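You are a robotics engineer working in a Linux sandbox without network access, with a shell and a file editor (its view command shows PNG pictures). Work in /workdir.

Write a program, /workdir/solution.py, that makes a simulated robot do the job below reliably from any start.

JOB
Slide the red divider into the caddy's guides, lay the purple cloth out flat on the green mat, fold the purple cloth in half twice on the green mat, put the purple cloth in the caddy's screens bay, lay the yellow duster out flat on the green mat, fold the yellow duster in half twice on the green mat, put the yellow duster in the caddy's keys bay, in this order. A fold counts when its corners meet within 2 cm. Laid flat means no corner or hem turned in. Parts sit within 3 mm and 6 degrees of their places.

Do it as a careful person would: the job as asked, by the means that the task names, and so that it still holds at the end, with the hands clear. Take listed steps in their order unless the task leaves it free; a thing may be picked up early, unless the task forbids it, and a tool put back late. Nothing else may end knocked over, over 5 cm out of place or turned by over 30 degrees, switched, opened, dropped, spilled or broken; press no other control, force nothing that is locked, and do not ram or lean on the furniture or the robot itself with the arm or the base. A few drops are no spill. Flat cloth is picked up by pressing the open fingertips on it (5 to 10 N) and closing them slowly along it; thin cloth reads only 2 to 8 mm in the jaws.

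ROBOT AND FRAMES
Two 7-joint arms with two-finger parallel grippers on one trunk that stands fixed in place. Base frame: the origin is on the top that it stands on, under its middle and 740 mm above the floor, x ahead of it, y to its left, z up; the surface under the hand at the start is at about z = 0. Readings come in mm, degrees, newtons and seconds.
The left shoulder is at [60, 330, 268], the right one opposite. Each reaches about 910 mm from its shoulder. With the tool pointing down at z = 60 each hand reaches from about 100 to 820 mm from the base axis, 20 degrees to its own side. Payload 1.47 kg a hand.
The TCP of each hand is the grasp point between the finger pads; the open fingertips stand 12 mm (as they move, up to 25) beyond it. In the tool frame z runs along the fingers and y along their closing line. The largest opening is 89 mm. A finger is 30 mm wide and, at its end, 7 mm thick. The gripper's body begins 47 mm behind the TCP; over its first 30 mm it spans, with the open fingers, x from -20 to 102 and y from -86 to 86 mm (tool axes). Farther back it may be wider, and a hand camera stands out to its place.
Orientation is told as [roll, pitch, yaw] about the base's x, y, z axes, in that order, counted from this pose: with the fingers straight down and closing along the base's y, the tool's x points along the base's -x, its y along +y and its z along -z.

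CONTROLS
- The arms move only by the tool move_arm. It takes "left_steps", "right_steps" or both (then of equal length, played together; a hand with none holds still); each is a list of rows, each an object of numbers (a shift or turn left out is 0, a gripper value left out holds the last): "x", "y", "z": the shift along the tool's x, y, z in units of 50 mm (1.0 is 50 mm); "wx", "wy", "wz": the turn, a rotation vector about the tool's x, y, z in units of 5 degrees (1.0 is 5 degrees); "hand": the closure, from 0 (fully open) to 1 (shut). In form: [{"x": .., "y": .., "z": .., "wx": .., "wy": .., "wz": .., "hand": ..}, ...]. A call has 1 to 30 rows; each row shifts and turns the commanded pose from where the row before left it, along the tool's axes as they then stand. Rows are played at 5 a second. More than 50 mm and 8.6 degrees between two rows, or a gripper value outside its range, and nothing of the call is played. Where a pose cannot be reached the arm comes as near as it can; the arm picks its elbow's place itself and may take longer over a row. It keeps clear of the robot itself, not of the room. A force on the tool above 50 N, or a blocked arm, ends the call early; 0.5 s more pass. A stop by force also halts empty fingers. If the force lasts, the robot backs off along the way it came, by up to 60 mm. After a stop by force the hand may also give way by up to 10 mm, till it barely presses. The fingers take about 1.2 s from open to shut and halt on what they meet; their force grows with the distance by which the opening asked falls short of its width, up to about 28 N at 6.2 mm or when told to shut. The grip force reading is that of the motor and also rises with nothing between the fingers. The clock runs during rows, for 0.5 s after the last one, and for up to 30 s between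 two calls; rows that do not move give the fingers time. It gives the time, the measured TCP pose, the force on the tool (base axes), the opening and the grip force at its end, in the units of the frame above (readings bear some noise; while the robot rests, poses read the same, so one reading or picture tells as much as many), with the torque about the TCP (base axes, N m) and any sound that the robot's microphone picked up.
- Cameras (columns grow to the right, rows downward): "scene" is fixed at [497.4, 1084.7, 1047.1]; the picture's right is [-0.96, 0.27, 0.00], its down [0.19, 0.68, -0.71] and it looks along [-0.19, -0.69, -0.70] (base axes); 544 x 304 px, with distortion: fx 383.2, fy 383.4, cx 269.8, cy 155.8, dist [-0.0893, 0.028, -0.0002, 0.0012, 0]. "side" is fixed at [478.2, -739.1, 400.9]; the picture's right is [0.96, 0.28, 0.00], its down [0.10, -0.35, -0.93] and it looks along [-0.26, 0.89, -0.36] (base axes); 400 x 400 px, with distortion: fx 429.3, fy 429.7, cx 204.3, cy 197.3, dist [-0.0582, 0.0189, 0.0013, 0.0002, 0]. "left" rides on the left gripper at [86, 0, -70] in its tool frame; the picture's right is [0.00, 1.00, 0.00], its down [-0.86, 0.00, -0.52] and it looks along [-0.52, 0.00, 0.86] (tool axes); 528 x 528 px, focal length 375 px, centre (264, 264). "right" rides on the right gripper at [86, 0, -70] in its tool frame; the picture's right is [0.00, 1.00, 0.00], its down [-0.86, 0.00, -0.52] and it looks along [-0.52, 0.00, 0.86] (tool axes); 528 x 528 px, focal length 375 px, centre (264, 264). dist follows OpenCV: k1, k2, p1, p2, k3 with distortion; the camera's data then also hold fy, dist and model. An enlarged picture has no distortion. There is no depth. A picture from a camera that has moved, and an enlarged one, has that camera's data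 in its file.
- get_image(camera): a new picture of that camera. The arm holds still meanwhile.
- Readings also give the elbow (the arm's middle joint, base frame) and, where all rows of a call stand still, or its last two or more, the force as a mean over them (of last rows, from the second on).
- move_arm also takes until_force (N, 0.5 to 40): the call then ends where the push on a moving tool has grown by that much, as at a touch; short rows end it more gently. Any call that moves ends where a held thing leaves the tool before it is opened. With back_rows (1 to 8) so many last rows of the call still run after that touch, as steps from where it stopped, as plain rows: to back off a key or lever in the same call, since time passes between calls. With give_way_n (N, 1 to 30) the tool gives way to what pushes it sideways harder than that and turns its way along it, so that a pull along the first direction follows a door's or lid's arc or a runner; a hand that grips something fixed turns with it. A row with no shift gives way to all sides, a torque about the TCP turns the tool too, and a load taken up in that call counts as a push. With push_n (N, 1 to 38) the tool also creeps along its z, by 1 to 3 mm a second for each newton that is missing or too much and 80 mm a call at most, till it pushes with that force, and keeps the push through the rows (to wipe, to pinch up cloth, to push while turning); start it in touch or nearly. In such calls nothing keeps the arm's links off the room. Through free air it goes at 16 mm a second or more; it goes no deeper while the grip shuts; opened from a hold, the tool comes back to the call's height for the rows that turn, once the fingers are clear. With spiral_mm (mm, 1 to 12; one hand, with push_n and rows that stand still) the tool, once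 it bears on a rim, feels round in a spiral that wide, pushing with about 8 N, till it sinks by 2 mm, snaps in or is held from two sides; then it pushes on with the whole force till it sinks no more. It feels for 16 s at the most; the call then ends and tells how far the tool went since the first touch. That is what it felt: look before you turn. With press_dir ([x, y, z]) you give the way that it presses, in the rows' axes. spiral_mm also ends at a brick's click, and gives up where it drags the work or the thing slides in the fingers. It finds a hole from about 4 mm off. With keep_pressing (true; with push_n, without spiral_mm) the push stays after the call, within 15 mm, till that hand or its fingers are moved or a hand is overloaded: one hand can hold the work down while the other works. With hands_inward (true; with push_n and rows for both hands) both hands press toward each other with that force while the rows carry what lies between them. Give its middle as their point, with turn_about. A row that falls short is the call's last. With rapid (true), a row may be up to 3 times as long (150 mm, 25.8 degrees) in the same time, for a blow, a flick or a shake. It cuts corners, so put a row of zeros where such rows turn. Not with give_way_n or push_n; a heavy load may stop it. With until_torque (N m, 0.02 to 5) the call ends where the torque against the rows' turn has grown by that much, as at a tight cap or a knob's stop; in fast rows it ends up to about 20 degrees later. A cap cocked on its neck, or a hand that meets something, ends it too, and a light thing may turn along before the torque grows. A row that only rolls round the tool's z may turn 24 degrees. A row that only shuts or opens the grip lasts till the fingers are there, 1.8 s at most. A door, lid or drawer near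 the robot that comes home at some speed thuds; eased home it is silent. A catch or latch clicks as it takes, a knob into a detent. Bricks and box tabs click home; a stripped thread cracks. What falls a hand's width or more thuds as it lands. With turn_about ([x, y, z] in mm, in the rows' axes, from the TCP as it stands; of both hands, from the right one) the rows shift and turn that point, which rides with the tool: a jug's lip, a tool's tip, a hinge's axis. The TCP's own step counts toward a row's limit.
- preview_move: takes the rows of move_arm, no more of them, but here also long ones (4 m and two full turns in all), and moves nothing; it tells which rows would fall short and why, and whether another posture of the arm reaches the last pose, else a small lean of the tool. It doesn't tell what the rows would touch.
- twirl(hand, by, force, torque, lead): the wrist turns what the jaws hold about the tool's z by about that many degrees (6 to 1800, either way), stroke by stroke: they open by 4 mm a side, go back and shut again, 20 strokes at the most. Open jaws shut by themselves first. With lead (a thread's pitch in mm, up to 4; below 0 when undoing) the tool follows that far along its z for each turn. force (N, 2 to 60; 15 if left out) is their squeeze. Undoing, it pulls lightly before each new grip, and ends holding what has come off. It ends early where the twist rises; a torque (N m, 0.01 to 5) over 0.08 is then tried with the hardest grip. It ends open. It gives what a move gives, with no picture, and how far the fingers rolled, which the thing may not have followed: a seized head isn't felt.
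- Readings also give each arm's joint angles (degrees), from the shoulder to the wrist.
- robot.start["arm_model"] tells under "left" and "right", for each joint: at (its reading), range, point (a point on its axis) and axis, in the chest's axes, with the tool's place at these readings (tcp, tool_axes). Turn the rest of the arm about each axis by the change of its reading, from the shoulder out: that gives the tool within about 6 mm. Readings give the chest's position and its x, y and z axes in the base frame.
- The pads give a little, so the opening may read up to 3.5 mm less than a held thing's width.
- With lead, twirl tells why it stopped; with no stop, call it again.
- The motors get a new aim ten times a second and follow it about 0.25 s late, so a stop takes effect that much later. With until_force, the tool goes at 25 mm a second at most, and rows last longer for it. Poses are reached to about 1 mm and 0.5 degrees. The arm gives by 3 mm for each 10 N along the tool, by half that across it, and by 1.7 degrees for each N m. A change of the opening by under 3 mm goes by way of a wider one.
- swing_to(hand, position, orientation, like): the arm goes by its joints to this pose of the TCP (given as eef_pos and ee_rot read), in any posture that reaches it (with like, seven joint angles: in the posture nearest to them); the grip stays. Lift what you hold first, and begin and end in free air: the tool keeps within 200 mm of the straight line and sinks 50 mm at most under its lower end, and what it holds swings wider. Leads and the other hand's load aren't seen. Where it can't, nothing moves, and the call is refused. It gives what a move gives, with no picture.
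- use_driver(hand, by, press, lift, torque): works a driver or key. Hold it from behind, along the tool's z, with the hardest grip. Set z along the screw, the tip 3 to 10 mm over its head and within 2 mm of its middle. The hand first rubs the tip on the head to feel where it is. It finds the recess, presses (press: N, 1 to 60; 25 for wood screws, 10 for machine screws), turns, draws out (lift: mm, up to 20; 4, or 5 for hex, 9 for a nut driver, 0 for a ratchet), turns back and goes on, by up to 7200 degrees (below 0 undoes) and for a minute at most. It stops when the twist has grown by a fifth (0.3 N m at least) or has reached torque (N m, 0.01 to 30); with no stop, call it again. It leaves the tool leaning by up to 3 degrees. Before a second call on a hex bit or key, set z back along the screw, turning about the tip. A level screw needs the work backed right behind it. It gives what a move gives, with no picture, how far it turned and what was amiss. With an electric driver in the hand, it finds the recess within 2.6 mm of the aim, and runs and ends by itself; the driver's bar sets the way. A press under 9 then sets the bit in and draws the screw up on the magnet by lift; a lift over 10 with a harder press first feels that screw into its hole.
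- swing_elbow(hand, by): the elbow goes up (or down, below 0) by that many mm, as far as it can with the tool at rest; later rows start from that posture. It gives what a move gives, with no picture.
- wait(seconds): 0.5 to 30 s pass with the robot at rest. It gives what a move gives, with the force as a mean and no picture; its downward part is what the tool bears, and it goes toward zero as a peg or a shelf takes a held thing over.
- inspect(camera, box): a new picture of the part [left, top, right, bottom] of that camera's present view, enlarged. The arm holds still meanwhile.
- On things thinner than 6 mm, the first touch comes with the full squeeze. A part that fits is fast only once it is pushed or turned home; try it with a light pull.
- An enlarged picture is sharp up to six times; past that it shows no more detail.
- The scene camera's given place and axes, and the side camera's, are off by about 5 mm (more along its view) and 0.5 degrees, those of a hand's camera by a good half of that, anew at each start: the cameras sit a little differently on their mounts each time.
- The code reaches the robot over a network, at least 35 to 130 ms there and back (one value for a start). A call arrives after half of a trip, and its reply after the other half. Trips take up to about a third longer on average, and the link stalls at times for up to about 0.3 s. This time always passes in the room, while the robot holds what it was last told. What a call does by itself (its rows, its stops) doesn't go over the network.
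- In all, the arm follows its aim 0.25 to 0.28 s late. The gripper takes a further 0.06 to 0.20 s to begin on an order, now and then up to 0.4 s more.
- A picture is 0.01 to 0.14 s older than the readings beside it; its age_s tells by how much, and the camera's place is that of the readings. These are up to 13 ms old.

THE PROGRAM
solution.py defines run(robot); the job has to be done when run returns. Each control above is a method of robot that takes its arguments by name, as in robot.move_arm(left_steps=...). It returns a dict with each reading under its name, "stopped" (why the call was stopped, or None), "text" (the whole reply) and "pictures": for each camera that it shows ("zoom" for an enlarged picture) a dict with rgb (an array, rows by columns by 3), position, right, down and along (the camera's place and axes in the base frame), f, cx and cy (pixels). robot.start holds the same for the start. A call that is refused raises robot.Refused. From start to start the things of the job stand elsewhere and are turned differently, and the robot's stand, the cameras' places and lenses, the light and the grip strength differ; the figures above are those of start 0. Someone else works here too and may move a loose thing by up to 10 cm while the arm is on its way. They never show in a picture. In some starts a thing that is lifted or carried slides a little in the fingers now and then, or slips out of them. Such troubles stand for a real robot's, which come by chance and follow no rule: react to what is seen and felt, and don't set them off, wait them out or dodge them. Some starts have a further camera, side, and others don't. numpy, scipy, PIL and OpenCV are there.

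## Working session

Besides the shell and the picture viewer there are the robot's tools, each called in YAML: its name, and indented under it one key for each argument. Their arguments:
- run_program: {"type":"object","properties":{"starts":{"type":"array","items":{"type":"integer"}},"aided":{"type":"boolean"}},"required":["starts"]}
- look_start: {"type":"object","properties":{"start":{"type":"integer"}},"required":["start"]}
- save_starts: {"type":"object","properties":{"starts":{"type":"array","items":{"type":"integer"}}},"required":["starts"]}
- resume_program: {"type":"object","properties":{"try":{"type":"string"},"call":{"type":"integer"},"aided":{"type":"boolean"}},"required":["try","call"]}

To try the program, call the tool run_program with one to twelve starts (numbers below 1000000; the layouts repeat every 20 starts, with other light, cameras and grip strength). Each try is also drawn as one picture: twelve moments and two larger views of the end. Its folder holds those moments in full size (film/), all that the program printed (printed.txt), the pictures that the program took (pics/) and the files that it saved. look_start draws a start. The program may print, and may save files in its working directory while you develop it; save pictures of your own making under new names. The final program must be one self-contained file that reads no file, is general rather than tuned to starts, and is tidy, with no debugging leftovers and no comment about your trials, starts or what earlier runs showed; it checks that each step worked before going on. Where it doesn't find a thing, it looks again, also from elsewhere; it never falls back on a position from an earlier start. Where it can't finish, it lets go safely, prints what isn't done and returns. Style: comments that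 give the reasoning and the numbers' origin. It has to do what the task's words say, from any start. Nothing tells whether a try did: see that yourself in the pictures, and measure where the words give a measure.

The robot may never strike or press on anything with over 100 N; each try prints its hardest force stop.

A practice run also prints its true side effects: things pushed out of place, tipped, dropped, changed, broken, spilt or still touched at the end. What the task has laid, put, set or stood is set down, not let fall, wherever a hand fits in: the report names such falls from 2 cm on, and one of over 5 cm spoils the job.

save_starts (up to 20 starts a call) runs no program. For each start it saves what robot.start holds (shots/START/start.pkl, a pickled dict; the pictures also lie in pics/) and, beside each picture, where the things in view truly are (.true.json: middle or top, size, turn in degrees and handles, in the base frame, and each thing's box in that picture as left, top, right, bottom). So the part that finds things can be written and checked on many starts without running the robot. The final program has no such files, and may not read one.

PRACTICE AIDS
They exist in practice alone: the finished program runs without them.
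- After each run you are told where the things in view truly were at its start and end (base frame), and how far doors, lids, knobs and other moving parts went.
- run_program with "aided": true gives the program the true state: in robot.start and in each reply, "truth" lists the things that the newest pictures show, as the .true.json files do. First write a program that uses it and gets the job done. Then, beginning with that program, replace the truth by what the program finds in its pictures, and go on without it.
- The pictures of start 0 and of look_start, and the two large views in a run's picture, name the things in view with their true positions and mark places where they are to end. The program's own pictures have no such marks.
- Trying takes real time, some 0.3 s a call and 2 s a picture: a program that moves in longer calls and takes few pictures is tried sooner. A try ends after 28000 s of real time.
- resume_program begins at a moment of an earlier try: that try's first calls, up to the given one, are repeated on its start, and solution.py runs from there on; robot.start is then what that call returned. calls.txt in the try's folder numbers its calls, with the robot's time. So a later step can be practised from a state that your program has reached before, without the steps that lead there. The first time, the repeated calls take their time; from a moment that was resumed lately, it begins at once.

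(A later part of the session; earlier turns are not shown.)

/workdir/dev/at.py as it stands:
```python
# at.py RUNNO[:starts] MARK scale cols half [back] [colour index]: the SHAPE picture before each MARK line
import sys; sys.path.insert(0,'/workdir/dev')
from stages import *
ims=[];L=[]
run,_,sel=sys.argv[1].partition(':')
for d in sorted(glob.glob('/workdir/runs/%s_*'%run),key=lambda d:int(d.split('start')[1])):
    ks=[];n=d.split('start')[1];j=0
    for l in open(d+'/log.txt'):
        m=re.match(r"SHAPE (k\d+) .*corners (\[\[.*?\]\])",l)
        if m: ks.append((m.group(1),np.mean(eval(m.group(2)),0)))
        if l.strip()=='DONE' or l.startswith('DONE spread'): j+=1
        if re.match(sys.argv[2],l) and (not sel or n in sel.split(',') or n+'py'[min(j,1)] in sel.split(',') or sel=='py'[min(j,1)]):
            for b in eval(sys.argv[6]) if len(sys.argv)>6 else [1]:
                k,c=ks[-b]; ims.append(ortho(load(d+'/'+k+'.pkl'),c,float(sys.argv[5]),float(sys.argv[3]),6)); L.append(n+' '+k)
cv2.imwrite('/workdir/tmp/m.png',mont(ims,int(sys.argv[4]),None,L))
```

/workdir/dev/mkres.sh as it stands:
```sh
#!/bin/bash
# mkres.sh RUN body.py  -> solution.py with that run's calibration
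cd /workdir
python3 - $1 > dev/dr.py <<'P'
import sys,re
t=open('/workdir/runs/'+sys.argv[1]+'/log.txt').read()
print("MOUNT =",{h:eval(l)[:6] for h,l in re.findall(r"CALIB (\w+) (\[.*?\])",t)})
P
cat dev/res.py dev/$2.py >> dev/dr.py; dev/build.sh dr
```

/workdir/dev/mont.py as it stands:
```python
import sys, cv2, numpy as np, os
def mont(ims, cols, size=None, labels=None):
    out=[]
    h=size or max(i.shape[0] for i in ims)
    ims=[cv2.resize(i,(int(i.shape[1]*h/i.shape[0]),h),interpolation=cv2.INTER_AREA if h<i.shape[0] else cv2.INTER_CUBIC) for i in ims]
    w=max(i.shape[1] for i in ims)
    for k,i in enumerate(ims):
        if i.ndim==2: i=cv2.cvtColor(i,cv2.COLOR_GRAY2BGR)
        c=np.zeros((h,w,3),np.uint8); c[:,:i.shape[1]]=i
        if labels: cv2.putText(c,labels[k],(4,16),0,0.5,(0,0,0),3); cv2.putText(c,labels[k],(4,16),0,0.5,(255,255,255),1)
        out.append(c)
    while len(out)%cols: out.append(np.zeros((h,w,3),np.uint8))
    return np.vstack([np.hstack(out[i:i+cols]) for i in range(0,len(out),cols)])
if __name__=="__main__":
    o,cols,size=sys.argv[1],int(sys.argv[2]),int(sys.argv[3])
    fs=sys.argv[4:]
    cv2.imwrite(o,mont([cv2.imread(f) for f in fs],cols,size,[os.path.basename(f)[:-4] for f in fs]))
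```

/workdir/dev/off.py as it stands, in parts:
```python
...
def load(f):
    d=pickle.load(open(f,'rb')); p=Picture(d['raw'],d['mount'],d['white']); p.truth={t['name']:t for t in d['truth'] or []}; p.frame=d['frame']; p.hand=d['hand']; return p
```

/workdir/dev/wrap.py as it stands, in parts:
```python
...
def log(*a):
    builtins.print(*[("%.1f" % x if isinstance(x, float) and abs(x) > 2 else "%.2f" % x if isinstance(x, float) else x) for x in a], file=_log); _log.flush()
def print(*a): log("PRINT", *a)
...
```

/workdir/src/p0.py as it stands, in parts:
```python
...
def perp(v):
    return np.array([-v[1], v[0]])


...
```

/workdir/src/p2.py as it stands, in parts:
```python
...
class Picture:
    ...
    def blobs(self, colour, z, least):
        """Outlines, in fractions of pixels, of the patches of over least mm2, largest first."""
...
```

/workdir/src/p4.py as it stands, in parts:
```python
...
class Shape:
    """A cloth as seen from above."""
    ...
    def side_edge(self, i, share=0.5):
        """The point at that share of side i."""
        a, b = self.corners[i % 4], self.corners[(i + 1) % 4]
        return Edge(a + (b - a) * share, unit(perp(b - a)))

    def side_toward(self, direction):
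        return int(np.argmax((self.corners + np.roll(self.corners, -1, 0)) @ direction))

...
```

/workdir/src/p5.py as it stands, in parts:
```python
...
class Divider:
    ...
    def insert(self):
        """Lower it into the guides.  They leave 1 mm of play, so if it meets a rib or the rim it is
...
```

View /workdir/tmp/m.png

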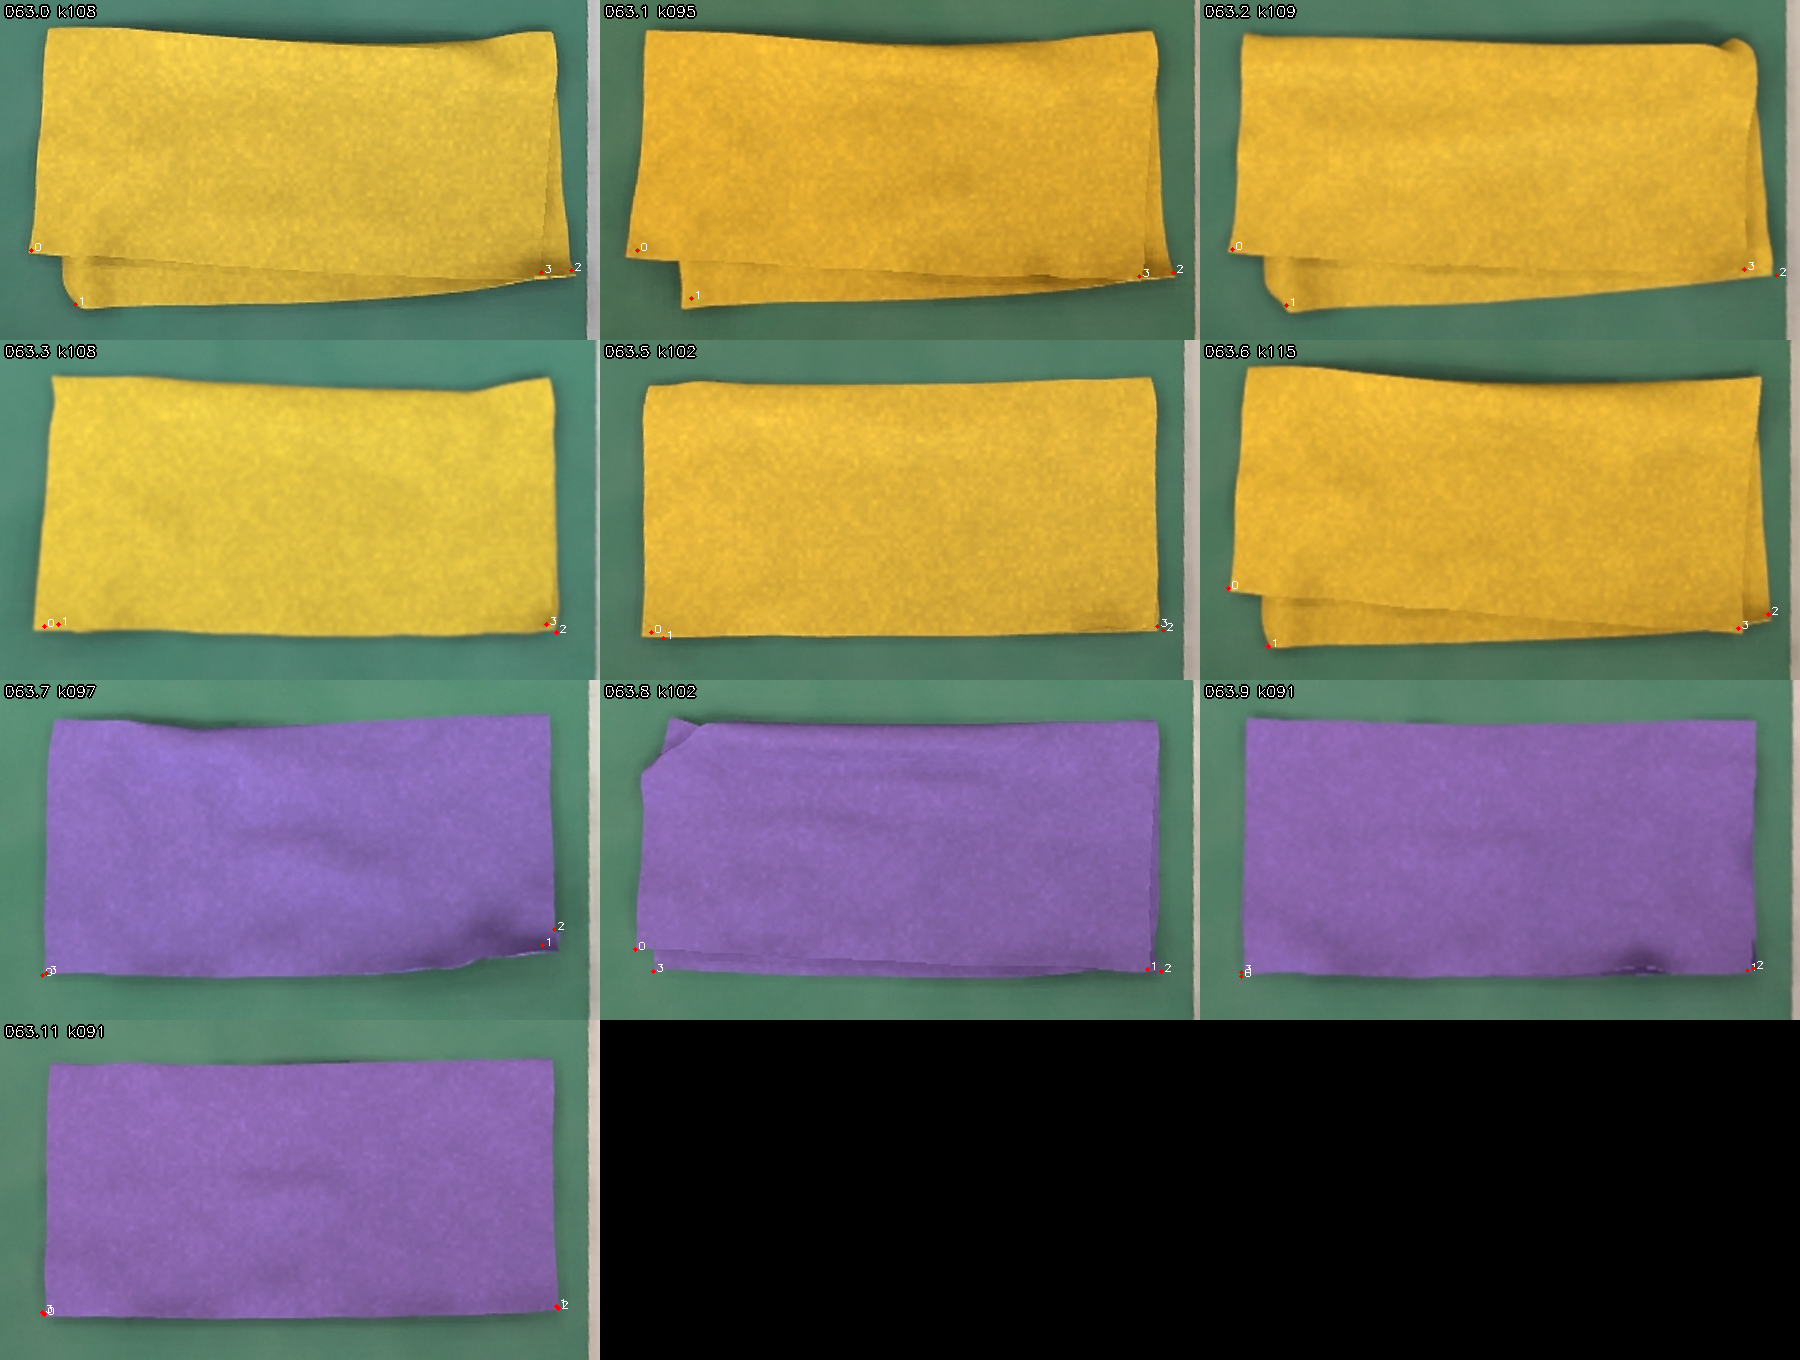

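```bash
cd /workdir && cat > dev/f1b.py <<'EOF'
import re,glob,sys
import numpy as np
for run in sys.argv[1:]:
  for d in sorted(glob.glob('/workdir/runs/%s_*'%run),key=lambda d:int(d.split('start')[1])):
    c=None;out=''
    for l in open(d+'/log.txt'):
        if 'TRUTH' in l and '[[' in l: c=np.array(eval(re.search(r"\[\[.*\]\]",l).group(0)))
        if l.startswith('GRIP1'):
            m=c.mean(0); o=[int(np.argmax((c-m)[:,:2]@v)) for v in ((-1,1),(1,1),(-1,-1),(1,-1))]; c0=c[o]
            g=np.array([float(x) for x in re.findall(r"-?\d+\.?\d*",l[5:])]).reshape(2,2)
            L=(c0[0]+c0[1])[:2]/2; R=(c0[2]+c0[3])[:2]/2; n=np.array([(L-R)[1],-(L-R)[0]]); n/=np.linalg.norm(n)
            out+=' aim err %s len %s z %s'%(((g-L)@n).round(1),[round(np.linalg.norm(c0[0]-c0[1])),round(np.linalg.norm(c0[2]-c0[3]))],c0[:,2])
        if l.startswith('AT A'): out+=' dx %s'%((c[o]-c0)[:,0])
        if l.startswith('FOLD1'): out+=' F1 %s %s'%(c[o][0]-c[o][1],c[o][2]-c[o][3])
    if out: print(run,d.split('start')[1],out)
EOF
python3 dev/f1b.py 062 063; grep -n "GRIP1" -A14 runs/063_start0/log.txt | cut -c1-220; cat src/p1.py
```

```text
062 0  aim err [-2.3 -2. ] len [256, 254] z [ 6 14  6  8] dx [ 13 -15  14 -17] F1 [ 0  5 11] [-3 -3  5]
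062 2  aim err [-4.3 -3.6] len [251, 254] z [ 5 14  5  7] dx [  9 -15   9 -21] F1 [2 8 9] [1 5 4]
062 4  aim err [0.1 0. ] len [244, 252] z [ 3  9  7 11] dx [ 13 -11  13 -15] F1 [-1  0  5] [ 0 -5  8]
062 5  aim err [-3.1 -0.9] len [251, 250] z [ 9 14  4  3] dx [ 25  -4  13 -18] F1 [29 25  7] [-14  14   0]
062 6  aim err [-3.3 -4.5] len [252, 253] z [ 6 14  6  3] dx [  9 -17  18 -11] F1 [-1 -5 11] [14 -5 -6]
062 7  aim err [-2.2 -0.8] len [251, 249] z [10 14  5  3] dx [ 13 -13  10 -14] F1 [-1  1 18] [-1  1  1]
062 11  aim err [-3.8 -2.1] len [256, 246] z [ 3 14  9  3] F1 [-251   -9  -10] [-220  -16    6]
063 0  aim err [-3.8 -1.1] len [254, 246] z [ 7 13 13  4] dx [ 21 -10  11 -13] F1 [27 22  6] [-1 15  3]
063 1  aim err [-1.9 -1.9] len [252, 253] z [ 8 15  5  3] dx [ 25  -8  11 -18] F1 [24 27 20] [-2 17  0]
063 2  aim err [-5.  -0.9] len [253, 250] z [ 7 13  9 16] dx [ 16  -4   9 -14] F1 [28 27  6] [ 3 16 11]
063 3  aim err [-0.8 -2.8] len [255, 250] z [ 6 14 14  7] dx [ 14 -15  12 -15] F1 [-1  7 13] [ 4  5 12]
063 5  aim err [-2.4 -1.5] len [253, 253] z [ 7 14  3 10] dx [  9 -15  12 -15] F1 [ 3  6 14] [2 3 1]
063 6  aim err [-5.5 -3.6] len [255, 255] z [ 6 15  6  3] dx [ 24  -8   8 -16] F1 [29 20  2] [-7 15  0]
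063 7  aim err [-3.9 -1.1] len [256, 251] z [ 3  7 10  3] dx [ 10 -18  15 -12] F1 [-1  2  0] [-8  6 17]
063 8  aim err [-3.7 -1. ] len [255, 253] z [ 3 12  5 11] dx [ 22 -23  11 -14] F1 [11  9  0] [1 7 5]
063 9  aim err [-2.5  0.4] len [256, 253] z [3 6 3 3] dx [  9 -18  15 -12] F1 [-2  0  0] [-1  3  1]
063 11  aim err [-3.9 -1.5] len [253, 254] z [3 9 4 3] dx [ 10 -17  12 -15] F1 [-1 -1  0] [1 1 1]
102:GRIP1 [337.5 280.3] [338.1  76.1]
103-  mv#86 21 t=205.8 T=386 l [335.2 283.7  38.6 -90.5   0.3  -0.3] e[-2.3  3.4 -4.4] F[ 0.6  0.3 -0.3] o31.2 r [ 339.4   76.9   42.5 -271.     0.2   -0.1] e[ 1.3  0.8 -0.5] F[0.5 1.  0.1] o31.1   
104-  mv#87 3 t=206.9 T=387 l [337.2 279.8  34.  -90.6   0.3  -0.3] e[-0.3 -0.5  2. ] F[ 0.1 -0.3  0.2] o31.2 r [ 338.5   75.1   33.5 -271.1    0.2   -0.1] e[ 0.4 -1.   1.5] F[-0.2  0.3  0.2] o31.1   
105-  mv#88 10 t=210.7 T=395 l [337.8 279.6  28.4 -90.4  -0.   -0.3] e[ 0.3 -0.7 -3.6] F[-1.7  0.3  7.2] o9.2 r [ 338.9   76.7   28.5 -270.9   -0.1   -0.3] e[ 0.8  0.6 -3.5] F[-0.8 -1.4  7.2] o9.9 {'push_n': 8}  
106-  mv#89 3 t=213.1 T=403 l [337.7 279.9  27.6 -90.4  -0.   -0.4] e[ 0.2 -0.4 -0.8] F[-0.9 -0.3  5. ] o0.0 r [ 339.    76.7   28.  -270.9   -0.    -0.1] e[ 0.9  0.6 -0.5] F[-0.8 -0.5  6.3] o1.6 {'push_n': 6}  
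107-  mv#90 3 t=214.3 T=406 l [336.7 279.8  36.5 -90.4  -0.   -0.4] e[-0.8 -0.5 -3.1] F[-0.4  0.2  0.4] o0.0 r [ 338.9   74.9   35.5 -270.9   -0.    -0. ] e[ 0.8 -1.2 -4.5] F[-0.2 -0.8  1.6] o1.6  STOP stopped in row 3 (
108-TAKE 23 {'left': 0.0, 'right': 1.6}
109-  mv#91 5 t=216.3 T=410 l [337.9 278.9 109.1 -90.4  -0.1  -0.4] e[ 1.2 -0.6 -0.9] F[ 0.4  0.4 -0.4] o11.8   
110-  mv#92 6 t=218.1 T=413 l [339.1 281.6  42.9 -90.4   0.2   0.1] e[ 1.6  1.3 -0.1] F[-0.4  0.5 -0.8] o38.8   
111-  mv#93 3 t=219.3 T=415 l [336.  279.6  32.7 -90.4   0.2   0.1] e[-1.5 -0.7  0.7] F[-0.5  0.8 -0.1] o38.8   
112-  mv#94 11 t=223.2 T=424 l [336.1 279.6  28.6 -90.4  -0.1   0. ] e[-1.4 -0.7 -3.4] F[-1.7  0.   7.5] o13.1 {'push_n': 8}  
113-  mv#95 4 t=230.0 T=439 l [336.4 279.5  27.9 -90.5  -0.2   0. ] e[-1.1 -0.8 -0.7] F[-0.9 -0.4  6. ] o2.0 {'push_n': 6}  
114-  mv#96 3 t=231.2 T=442 l [335.7 279.6  37.2 -90.5  -0.2   0.1] e[-1.8 -0.7 -2.7] F[ 0.1 -0.4  0.7] o2.0   
115-TAKE 31 {'left': 2.0}
116-   TRUTH k097 [[236, 309, 7], [458, 293, 13], [449, 43, 3], [227, 54, 13]] open 0.89 top 24.0
# ---------------------------------------------------------------------- arms

# A waypoint of one hand; what is left out stays as it was.  lean is the way
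# (x, y) that the wrist stands off the TCP, with the angle as its length.
Way = namedtuple("Way", "place yaw lean gap z rows", defaults=(None,) * 5 + (1,))
UPRIGHT = (0.0, 0.0)


def tool_axes(yaw, lean):
    return turned([-lean[1], lean[0], 0]) @ turned([0, 0, yaw]) @ TOOL_DOWN


def yaw_and_lean(axes):
    up = -axes[:, 2]
    lean = unit(up[:2]) * np.degrees(np.arccos(np.clip(up[2], -1, 1)))
    return heading(-(turned([lean[1], -lean[0], 0]) @ axes)[:, 0]), lean


def easy_yaw(hand, place):
    """The yaw at which the wrist is in the middle of its 350 degrees of travel."""
    return heading(np.asarray(place)[:2] - SHOULDER[hand]) - 180


class Arms:
    """Moves the hands through waypoints given in the base frame."""

    def __init__(self, robot):
        self.robot = robot
        self.reply = robot.start
        self.aim = {hand: self.measured(hand) for hand in HANDS}

    def frame(self, hand):
        """The measured place and axes of the tool."""
        turn = Rotation.from_euler("xyz", self.reply[hand + "_ee_rot"], degrees=True)
        return np.array(self.reply[hand + "_eef_pos"], float), turn.as_matrix() @ TOOL_DOWN

    def measured(self, hand):
        place, axes = self.frame(hand)
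        yaw, lean = yaw_and_lean(axes)
        return np.array([*place, nearest(yaw, easy_yaw(hand, place)), *lean])

    def place(self, hand):
        return self.aim[hand][:3].copy()

    def yaw(self, hand):
        return self.aim[hand][3]

    def gap(self, hand):
        return self.reply[hand + "_opening"]

    def force(self, hand):
        return np.array(self.reply[hand + "_contact_force"])

    def rows(self, paths, step, turn):
        """Cut the hands' paths into rows of at most that step and turn."""
        paths = {hand: [path] if isinstance(path, Way) else path for hand, path in paths.items()}
        now = {hand: self.aim[hand].copy() for hand in paths}
        rows = {hand: [] for hand in paths}
        for ways in itertools.zip_longest(*paths.values(), fillvalue=Way()):
            goals, count = [], 1
            for hand, way in zip(paths, ways):
                goal = now[hand].copy()
                for first, value in ((0, way.place), (2, way.z), (3, way.yaw), (4, way.lean)):
                    if value is not None:
                        goal[first:first + np.size(value)] = value
                change = goal - now[hand]
                count = int(np.ceil(max(count, way.rows, length(change[:3]) / step, length(change[3:]) / turn)))
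                goals.append(goal)
            for hand, way, goal in zip(paths, ways, goals):
                poses = np.linspace(now[hand], goal, count + 1)
                for a, b in zip(poses, poses[1:]):
                    axes = tool_axes(a[3], a[4:])
                    shift = axes.T @ (b - a)[:3]
                    spin = Rotation.from_matrix(axes.T @ tool_axes(b[3], b[4:])).as_rotvec(degrees=True)
                    row = dict(zip(("x", "y", "z", "wx", "wy", "wz"), map(float, [*shift / 50, *spin / 5])))
                    if way.gap is not None:
                        row["hand"] = float(np.clip(1 - way.gap / WIDE_OPEN, 0, 1))
                    rows[hand].append(row)
                now[hand] = goal
        return rows, now

    def can(self, paths):
        """Whether the arms reach all these waypoints."""
        rows, _ = self.rows(paths, 400, 60)
        try:
            reply = self.robot.preview_move(**{hand + "_steps": r[:30] for hand, r in rows.items()})
        except self.robot.Refused:
            return False
        if "fall short" in reply["text"]: log("   preview", len(next(iter(rows.values()))), reply["text"][:250].replace("\n", " | "))  # DEV
        return "fall short" not in reply["text"]

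    def go(self, paths, step=45.0, turn=8.0, rest=0, **options):
        """Follow the paths, then stand for rest rows.  False if they were cut short."""
        rows, goals = self.rows(paths, step, turn)
        rows = {hand: r + [{"x": 0.0}] * rest for hand, r in rows.items()}
        for first in range(0, max(map(len, rows.values())), 30):
            steps = {hand + "_steps": r[first:first + 30] for hand, r in rows.items()}
            self.reply = self.robot.move_arm(**steps, **options)
            log_move(self, steps, goals, options)  # DEV
            if self.reply["stopped"]:
                break
        arrived = not self.reply["stopped"]
        for hand, goal in goals.items():
            # Rows go on from the last aim, unless the arm did not get there.
            seen = self.measured(hand)
            if "push_n" in options:
                goal[2] = seen[2]
            lack = length(seen[:3] - goal[:3]) - 0.3 * length(self.force(hand))  # it gives 3 mm for 10 N
            if self.reply["stopped"] or lack > 8:
                goal, arrived = seen, False
            elif rest and lack > 1.5:
                goal[:3] = seen[:3]
            self.aim[hand] = goal
        return arrived

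    def settle(self, hand, spot, yaw):
        """Stand a hand upright over a spot more exactly than one move does (1 mm, 0.5
        degrees), by adding to its aim what it is seen to lack."""
        for _ in range(3):
            seen = self.measured(hand)
            if length(seen[:2] - spot) < 0.45 and length(seen[3:] - (yaw, 0, 0)) < 0.3:
                return
            self.aim[hand] = seen
            self.go({hand: Way(spot, yaw, UPRIGHT)}, step=10, rest=1)
```

```bash
cd /workdir && cat dev/off.py | head -40; cat > dev/f1c.py <<'EOF'
import sys; sys.path.insert(0,'/workdir/dev')
from stages import *
for run in sys.argv[1:]:
  for d in sorted(glob.glob('/workdir/runs/%s_*'%run),key=lambda d:int(d.split('start')[1])):
    c=None;out=''
    for l in open(d+'/log.txt'):
        if 'TRUTH' in l and '[[' in l: c=np.array(eval(re.search(r"\[\[.*\]\]",l).group(0)))
        m=re.match(r"SHAPE (k\d+) cover",l)
        if m: k=m.group(1)
        if l.startswith('GRIP1'):
            p=load(d+'/'+k+'.pkl')
            sh=max([Shape(p,b[0],4) for col in ('yellow','purple') for b in [p.blobs(col,4,4000)] if b],key=lambda s:s.cover)
            m=c.mean(0); o=[int(np.argmax((c-m)[:,:2]@v)) for v in ((-1,1),(1,1),(-1,-1),(1,-1))]; c0=c[o]
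            L=(c0[0]+c0[1])[:2]/2; R=(c0[2]+c0[3])[:2]/2; n=np.array([(L-R)[1],-(L-R)[0]]); n/=np.linalg.norm(n)
            g=[];g2=[];ln=[]
            for s in (1,-1):
                e=sh.side_edge(sh.side_toward(np.array([0,s]))); q=e.place+22*e.inward; g.append(q)
                a,b=((sh.outline-q)@np.array([e.inward,perp(e.inward)]).T).T
                ends=[np.median(b[(abs(a)<12)&(w*b>110)]) for w in (1,-1)]
                g2.append(q+np.mean(ends)*perp(e.inward)); ln.append(round(ends[0]-ends[1]))
            out+=' old %s new %s len %s'%(((g-L)@n).round(1),((g2-L)@n).round(1),ln); dd=(np.array(g2)-g)@n
        if l.startswith('AT A'): dx=(c[o]-c0)[:,0]; out+=' rowerr old %s new %s'%(dx.reshape(2,2).mean(1),(dx.reshape(2,2).mean(1)+dd).round(1))
    if out: print(run,d.split('start')[1],out)
EOF
python3 dev/f1c.py 062 063
```

```text
import glob, pickle, sys, os, numpy as np, cv2
np.set_printoptions(precision=1, suppress=True, linewidth=220)
sys.path.insert(0,'/workdir/dev')
from mont import mont
log=print
for f in sorted(glob.glob('/workdir/src/p*.py')): exec(compile(open(f).read(),f,'exec'))
def load(f):
    d=pickle.load(open(f,'rb')); p=Picture(d['raw'],d['mount'],d['white']); p.truth={t['name']:t for t in d['truth'] or []}; p.frame=d['frame']; p.hand=d['hand']; return p
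062 0  old [-2.3 -2. ] new [-0.7 -2. ] len [256, 255] rowerr old [-1.  -1.5] new [ 0.6 -1.4]
062 2  old [-4.3 -3.7] new [-1.3 -1.1] len [253, 254] rowerr old [-3. -6.] new [ 0.  -3.4]
062 4  old [ 0.2 -0. ] new [-0.1  2.2] len [244, 253] rowerr old [ 1. -1.] new [0.8 1.2]
062 5  old [-3.2 -0.9] new [-1.  -0.2] len [255, 250] rowerr old [10.5 -2.5] new [12.7 -1.7]
062 6  old [-3.3 -4.6] new [-2.1 -2.1] len [254, 251] rowerr old [-4.   3.5] new [-2.9  6. ]
062 7  old [-2.2 -0.8] new [-1.   0.8] len [252, 250] rowerr old [ 0. -2.] new [ 1.3 -0.4]
062 11  old [-3.7 -2.1] new [-2.1 -0.7] len [253, 252]
063 0  old [-3.9 -1.2] new [-1.1 -2.7] len [255, 251] rowerr old [ 5.5 -1. ] new [ 8.3 -2.5]
063 1  old [-1.9 -1.9] new [-0.3 -0. ] len [255, 252] rowerr old [ 8.5 -3.5] new [10.1 -1.7]
063 2  old [-5.  -0.9] new [-1.6 -0.9] len [253, 254] rowerr old [ 6.  -2.5] new [ 9.4 -2.5]
063 3  old [-0.9 -2.9] new [ 1.1 -1.4] len [256, 256] rowerr old [-0.5 -1.5] new [ 1.4 -0. ]
063 5  old [-2.4 -1.5] new [-0.4 -0.1] len [255, 256] rowerr old [-3.  -1.5] new [-1.  -0.1]
063 6  old [-5.5 -3.6] new [-2.8 -2. ] len [255, 255] rowerr old [ 8. -4.] new [10.7 -2.4]
063 7  old [-3.9 -1.1] new [-0.4 -0.7] len [254, 254] rowerr old [-4.   1.5] new [-0.5  2. ]
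063 8  old [-3.7 -1. ] new [-1.  -0.9] len [255, 251] rowerr old [-0.5 -1.5] new [ 2.3 -1.4]
063 9  old [-2.5  0.4] new [ 0.2 -0.2] len [254, 253] rowerr old [-4.5  1.5] new [-1.8  0.9]
063 11  old [-3.9 -1.5] new [-0.5 -1.4] len [255, 254] rowerr old [-3.5 -1.5] new [-0.1 -1.4]
```

```bash
cd /workdir && python3 dev/at.py 063:3,5,6,7,8,9,11 "FOLD2|STOWED" 2.0 4 90
```

```text
(no output)
```

View /workdir/tmp/m.png

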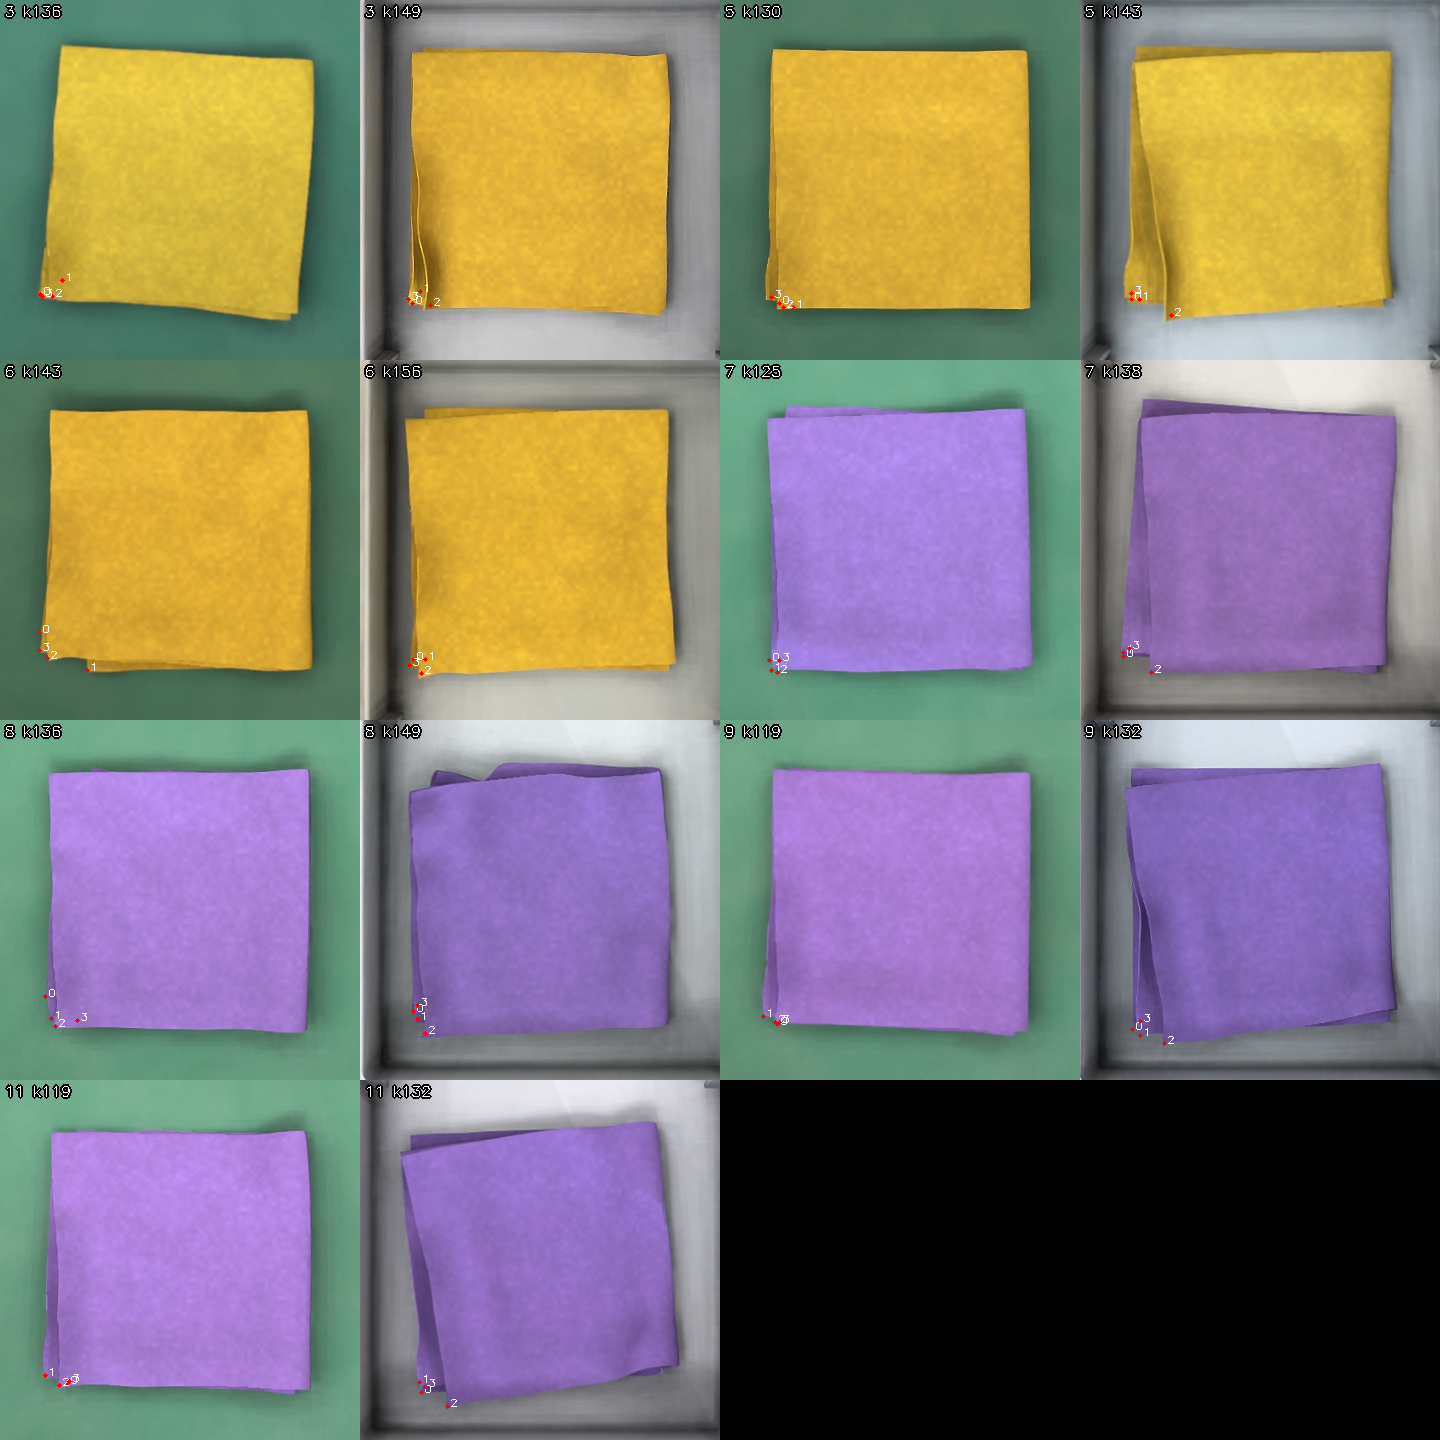

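```bash
cd /workdir && for n in 3 5 6 7 8 9 11; do echo $n $(grep -B1 -m1 "^HANG" runs/063_start$n/log.txt | head -1 | cut -c1-120); done; cat dev/rl.py; cat dev/t.sh; grep -n "FOLD1\|FOLD2\|STOWED" -B3 runs/063_start0/log.txt | grep SHAPE | cut -c1-40;  sed -n '106,110p' runs/063_start0/calls.txt | cut -c1-120
```

```text
3 TRUTH k145 [[357, -59, 55], [370, -77, 64], [354, -52, 65], [361, -59, 54]] open 0.07 top 186.0
5 TRUTH k139 [[358, -47, 56], [358, -68, 69], [347, -41, 77], [360, -44, 57]] open 0.07 top 185.0
6 TRUTH k152 [[354, -62, 55], [357, -81, 70], [345, -57, 66], [353, -61, 54]] open 0.07 top 185.0
7 TRUTH k134 [[184, -44, 55], [191, -27, 54], [181, -10, 77], [188, -46, 56]] open 0.08 top 188.0
8 TRUTH k145 [[200, -70, 54], [186, -60, 55], [178, -53, 60], [196, -77, 57]] open 0.08 top 184.0
9 TRUTH k128 [[177, -62, 58], [174, -47, 61], [163, -39, 84], [179, -63, 61]] open 0.08 top 191.0
11 TRUTH k128 [[175, -33, 62], [179, -19, 68], [166, -25, 86], [181, -30, 61]] open 0.09 top 188.0
def peek(B, h, C, w=110):
    B.eyes.snap(h, B.arms.place(h) - (0, 0, 22), w); tlog(C.colour)
def try_release(robot, force, gap, drift, colour="yellow"):
    B = resumed(robot, 0, 0); A = B.arms; C = Cloth(B, colour, colour)
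    peek(B, "left", C); peek(B, "right", C)
    outs = {h: toward(nearest(A.yaw(h) + 90, 45 * (h == "left"), 180)) for h in HANDS}
    A.go({h: Way(z=30) for h in HANDS})
    A.go({h: [Way(rows=5)] + [Way(A.place(h)[:2] + outs[h] * g * drift, gap=g) for g in np.linspace(6, gap, 6)] for h in HANDS}, push_n=force, rest=2)
    peek(B, "left", C); peek(B, "right", C)
    A.go({h: Way(z=100) for h in HANDS}, step=15)
    C.find(C.home)
def try_z(robot, height, inward, gap, tilt, force, colour="yellow"):
    B = resumed(robot, 0, 0); A = B.arms; C = Cloth(B, colour, colour)
    outs = {h: toward(nearest(A.yaw(h) + 90, 45 * (h == "left"), 180)) for h in HANDS}
    spot = {h: A.place(h)[:2] for h in HANDS}
    A.go({h: [Way(z=31), Way(gap=gap), fingertips(spot[h] - outs[h] * gap / 2, MAT_TOP + height, A.yaw(h), outs[h] * tilt, rows=3),
              fingertips(spot[h] - outs[h] * (gap / 2 + inward), MAT_TOP + height - 2, A.yaw(h), outs[h] * tilt, rows=4)] for h in HANDS})
    peek(B, "left", C, 80); peek(B, "right", C, 80)
    A.go({h: [Way(rows=6)] + [Way(A.place(h)[:2] + outs[h] * (g - gap) / 2, gap=g, lean=outs[h] * tilt * (gap / g) ** 2) for g in np.arange(gap + 4, 50, 4)] for h in HANDS}, push_n=force, rest=2)
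    peek(B, "left", C, 80); peek(B, "right", C, 80)
    A.go({h: Way(z=100) for h in HANDS}, step=15)
    C.find(C.home)
def try_drag(robot, force, gap, drag, colour="yellow"):
    B = resumed(robot, 0, 0); A = B.arms; C = Cloth(B, colour, colour); h = "left"
    out = toward(nearest(A.yaw(h) + 90, 45, 180))
    A.go({h: Way(z=30, lean=-1.5 * out)})
    A.go({h: [Way(rows=5)] + [Way(A.place(h)[:2] + out * g / 2, gap=g) for g in np.linspace(6, gap, 6)]}, push_n=force)
    for i in range(3):
        A.go({h: Way(A.place(h)[:2] - out * drag / 3)}, step=3, push_n=force, rest=1)
        peek(B, h, C)
    A.go({h: Way(z=100)}, step=15); C.let_go("right")
    C.find(C.home)
def try_pull(robot, drag, colour="yellow"):
    B = resumed(robot, 0, 0); A = B.arms; C = Cloth(B, colour, colour)
    C.let_go("left"); B.eyes.go_to("left", np.array([440, 330, 300.]), -90)
    for i in range(4):
        if i: A.go({"right": Way(A.place("right")[:2] - C.left * drag / 3)}, step=5, rest=1)
        B.eyes.snap("left", np.array([450, 265, 0.]), 130); tlog(colour)
    C.let_go("right")
    C.find(C.home)
def try_press(robot, colour="yellow"):
    B = resumed(robot, 0, 0); A = B.arms; C = Cloth(B, colour, colour); h = "left"
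    s = C.find(C.home); i = s.side_toward(C.left)
    e = s.side_edge(i, 0.06); yaw = jaws_along(e.inward, easy_yaw(h, e.place))
    C.iron({h: (e, yaw)}); C.find(C.home)
    for force, secs in ((8, 30), (30, 5)):
        C.stroke({h: (e.place + e.inward * 57, -e.inward, yaw, -1.5, (4, 46))}, [5])
        for _ in range(secs // 5): A.go({h: Way(rows=25)}, push_n=force)
        peek(B, h, C)
        A.go({h: Way(z=100)}); C.find(C.home)
    robot.wait(seconds=30); C.find(C.home)
def try_shift(robot, force, drag, gap, share=0.2, colour="yellow"):
    B = resumed(robot, 0, 0); A = B.arms; C = Cloth(B, colour, colour)
    s = C.find(C.home)
    sides = {h: s.side_edge(s.side_toward(SIDE[h] * C.left), 0.5 + share * SIDE[h]) for h in HANDS}
    spots = {h: e.place + 30 * e.inward for h, e in sides.items()}
    C.stroke({h: (spots[h], np.zeros(2), C.apart[h], 0, (gap, gap)) for h in HANDS}, [])
    A.go({h: [Way(rows=6), Way(spots[h] - drag * C.ahead)] for h in HANDS}, step=3, push_n=force)
    A.go({h: Way(z=100) for h in HANDS}); C.find(C.home)
def try_tug(robot, force, drag, gap, colour="yellow"):
    B = resumed(robot, 0, 0); A = B.arms; C = Cloth(B, colour, colour); h = "right"
    s = C.find(C.home)
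    e = s.side_edge(s.side_toward(C.left), 0.06)
    C.iron({"left": (e, jaws_along(e.inward, easy_yaw("left", e.place)))})
    B.park("left")
    e = s.side_edge(s.side_toward(-C.ahead)); spot = e.place + 20 * e.inward
    C.stroke({h: (spot, np.zeros(2), jaws_along(perp(e.inward), easy_yaw(h, spot)), 0, (gap, gap))}, [])
    A.go({h: [Way(rows=8), Way(spot - drag * e.inward)]}, step=3, push_n=force)
    A.go({h: Way(z=100)}); s = C.find(C.home)
    B.track_caddy = lambda: B.eyes.snap("right"); B.caddy = Rect(np.array([330., -165]), 0., CADDY_SIZE)
    OPT.update(past=14)
    C.stow(C.second_fold(C.first_fold(s)), 1)
#!/bin/bash
# t.sh RUN lib 'call'
cd /workdir; (cat dev/$2.py; echo "def dev_run(robot): $3") > dev/d4.py; dev/mkres.sh $1 d4 | head -1
133-SHAPE k108 cover 0.54 corners [[296,
172-SHAPE k136 cover 0.30 corners [[302,
190-SHAPE k149 cover 0.29 corners [[343,
106 249.9 s move_arm
107 253.7 s move_arm
108 253.8 s inspect
109 256.6 s move_arm
110 257.8 s move_arm
```

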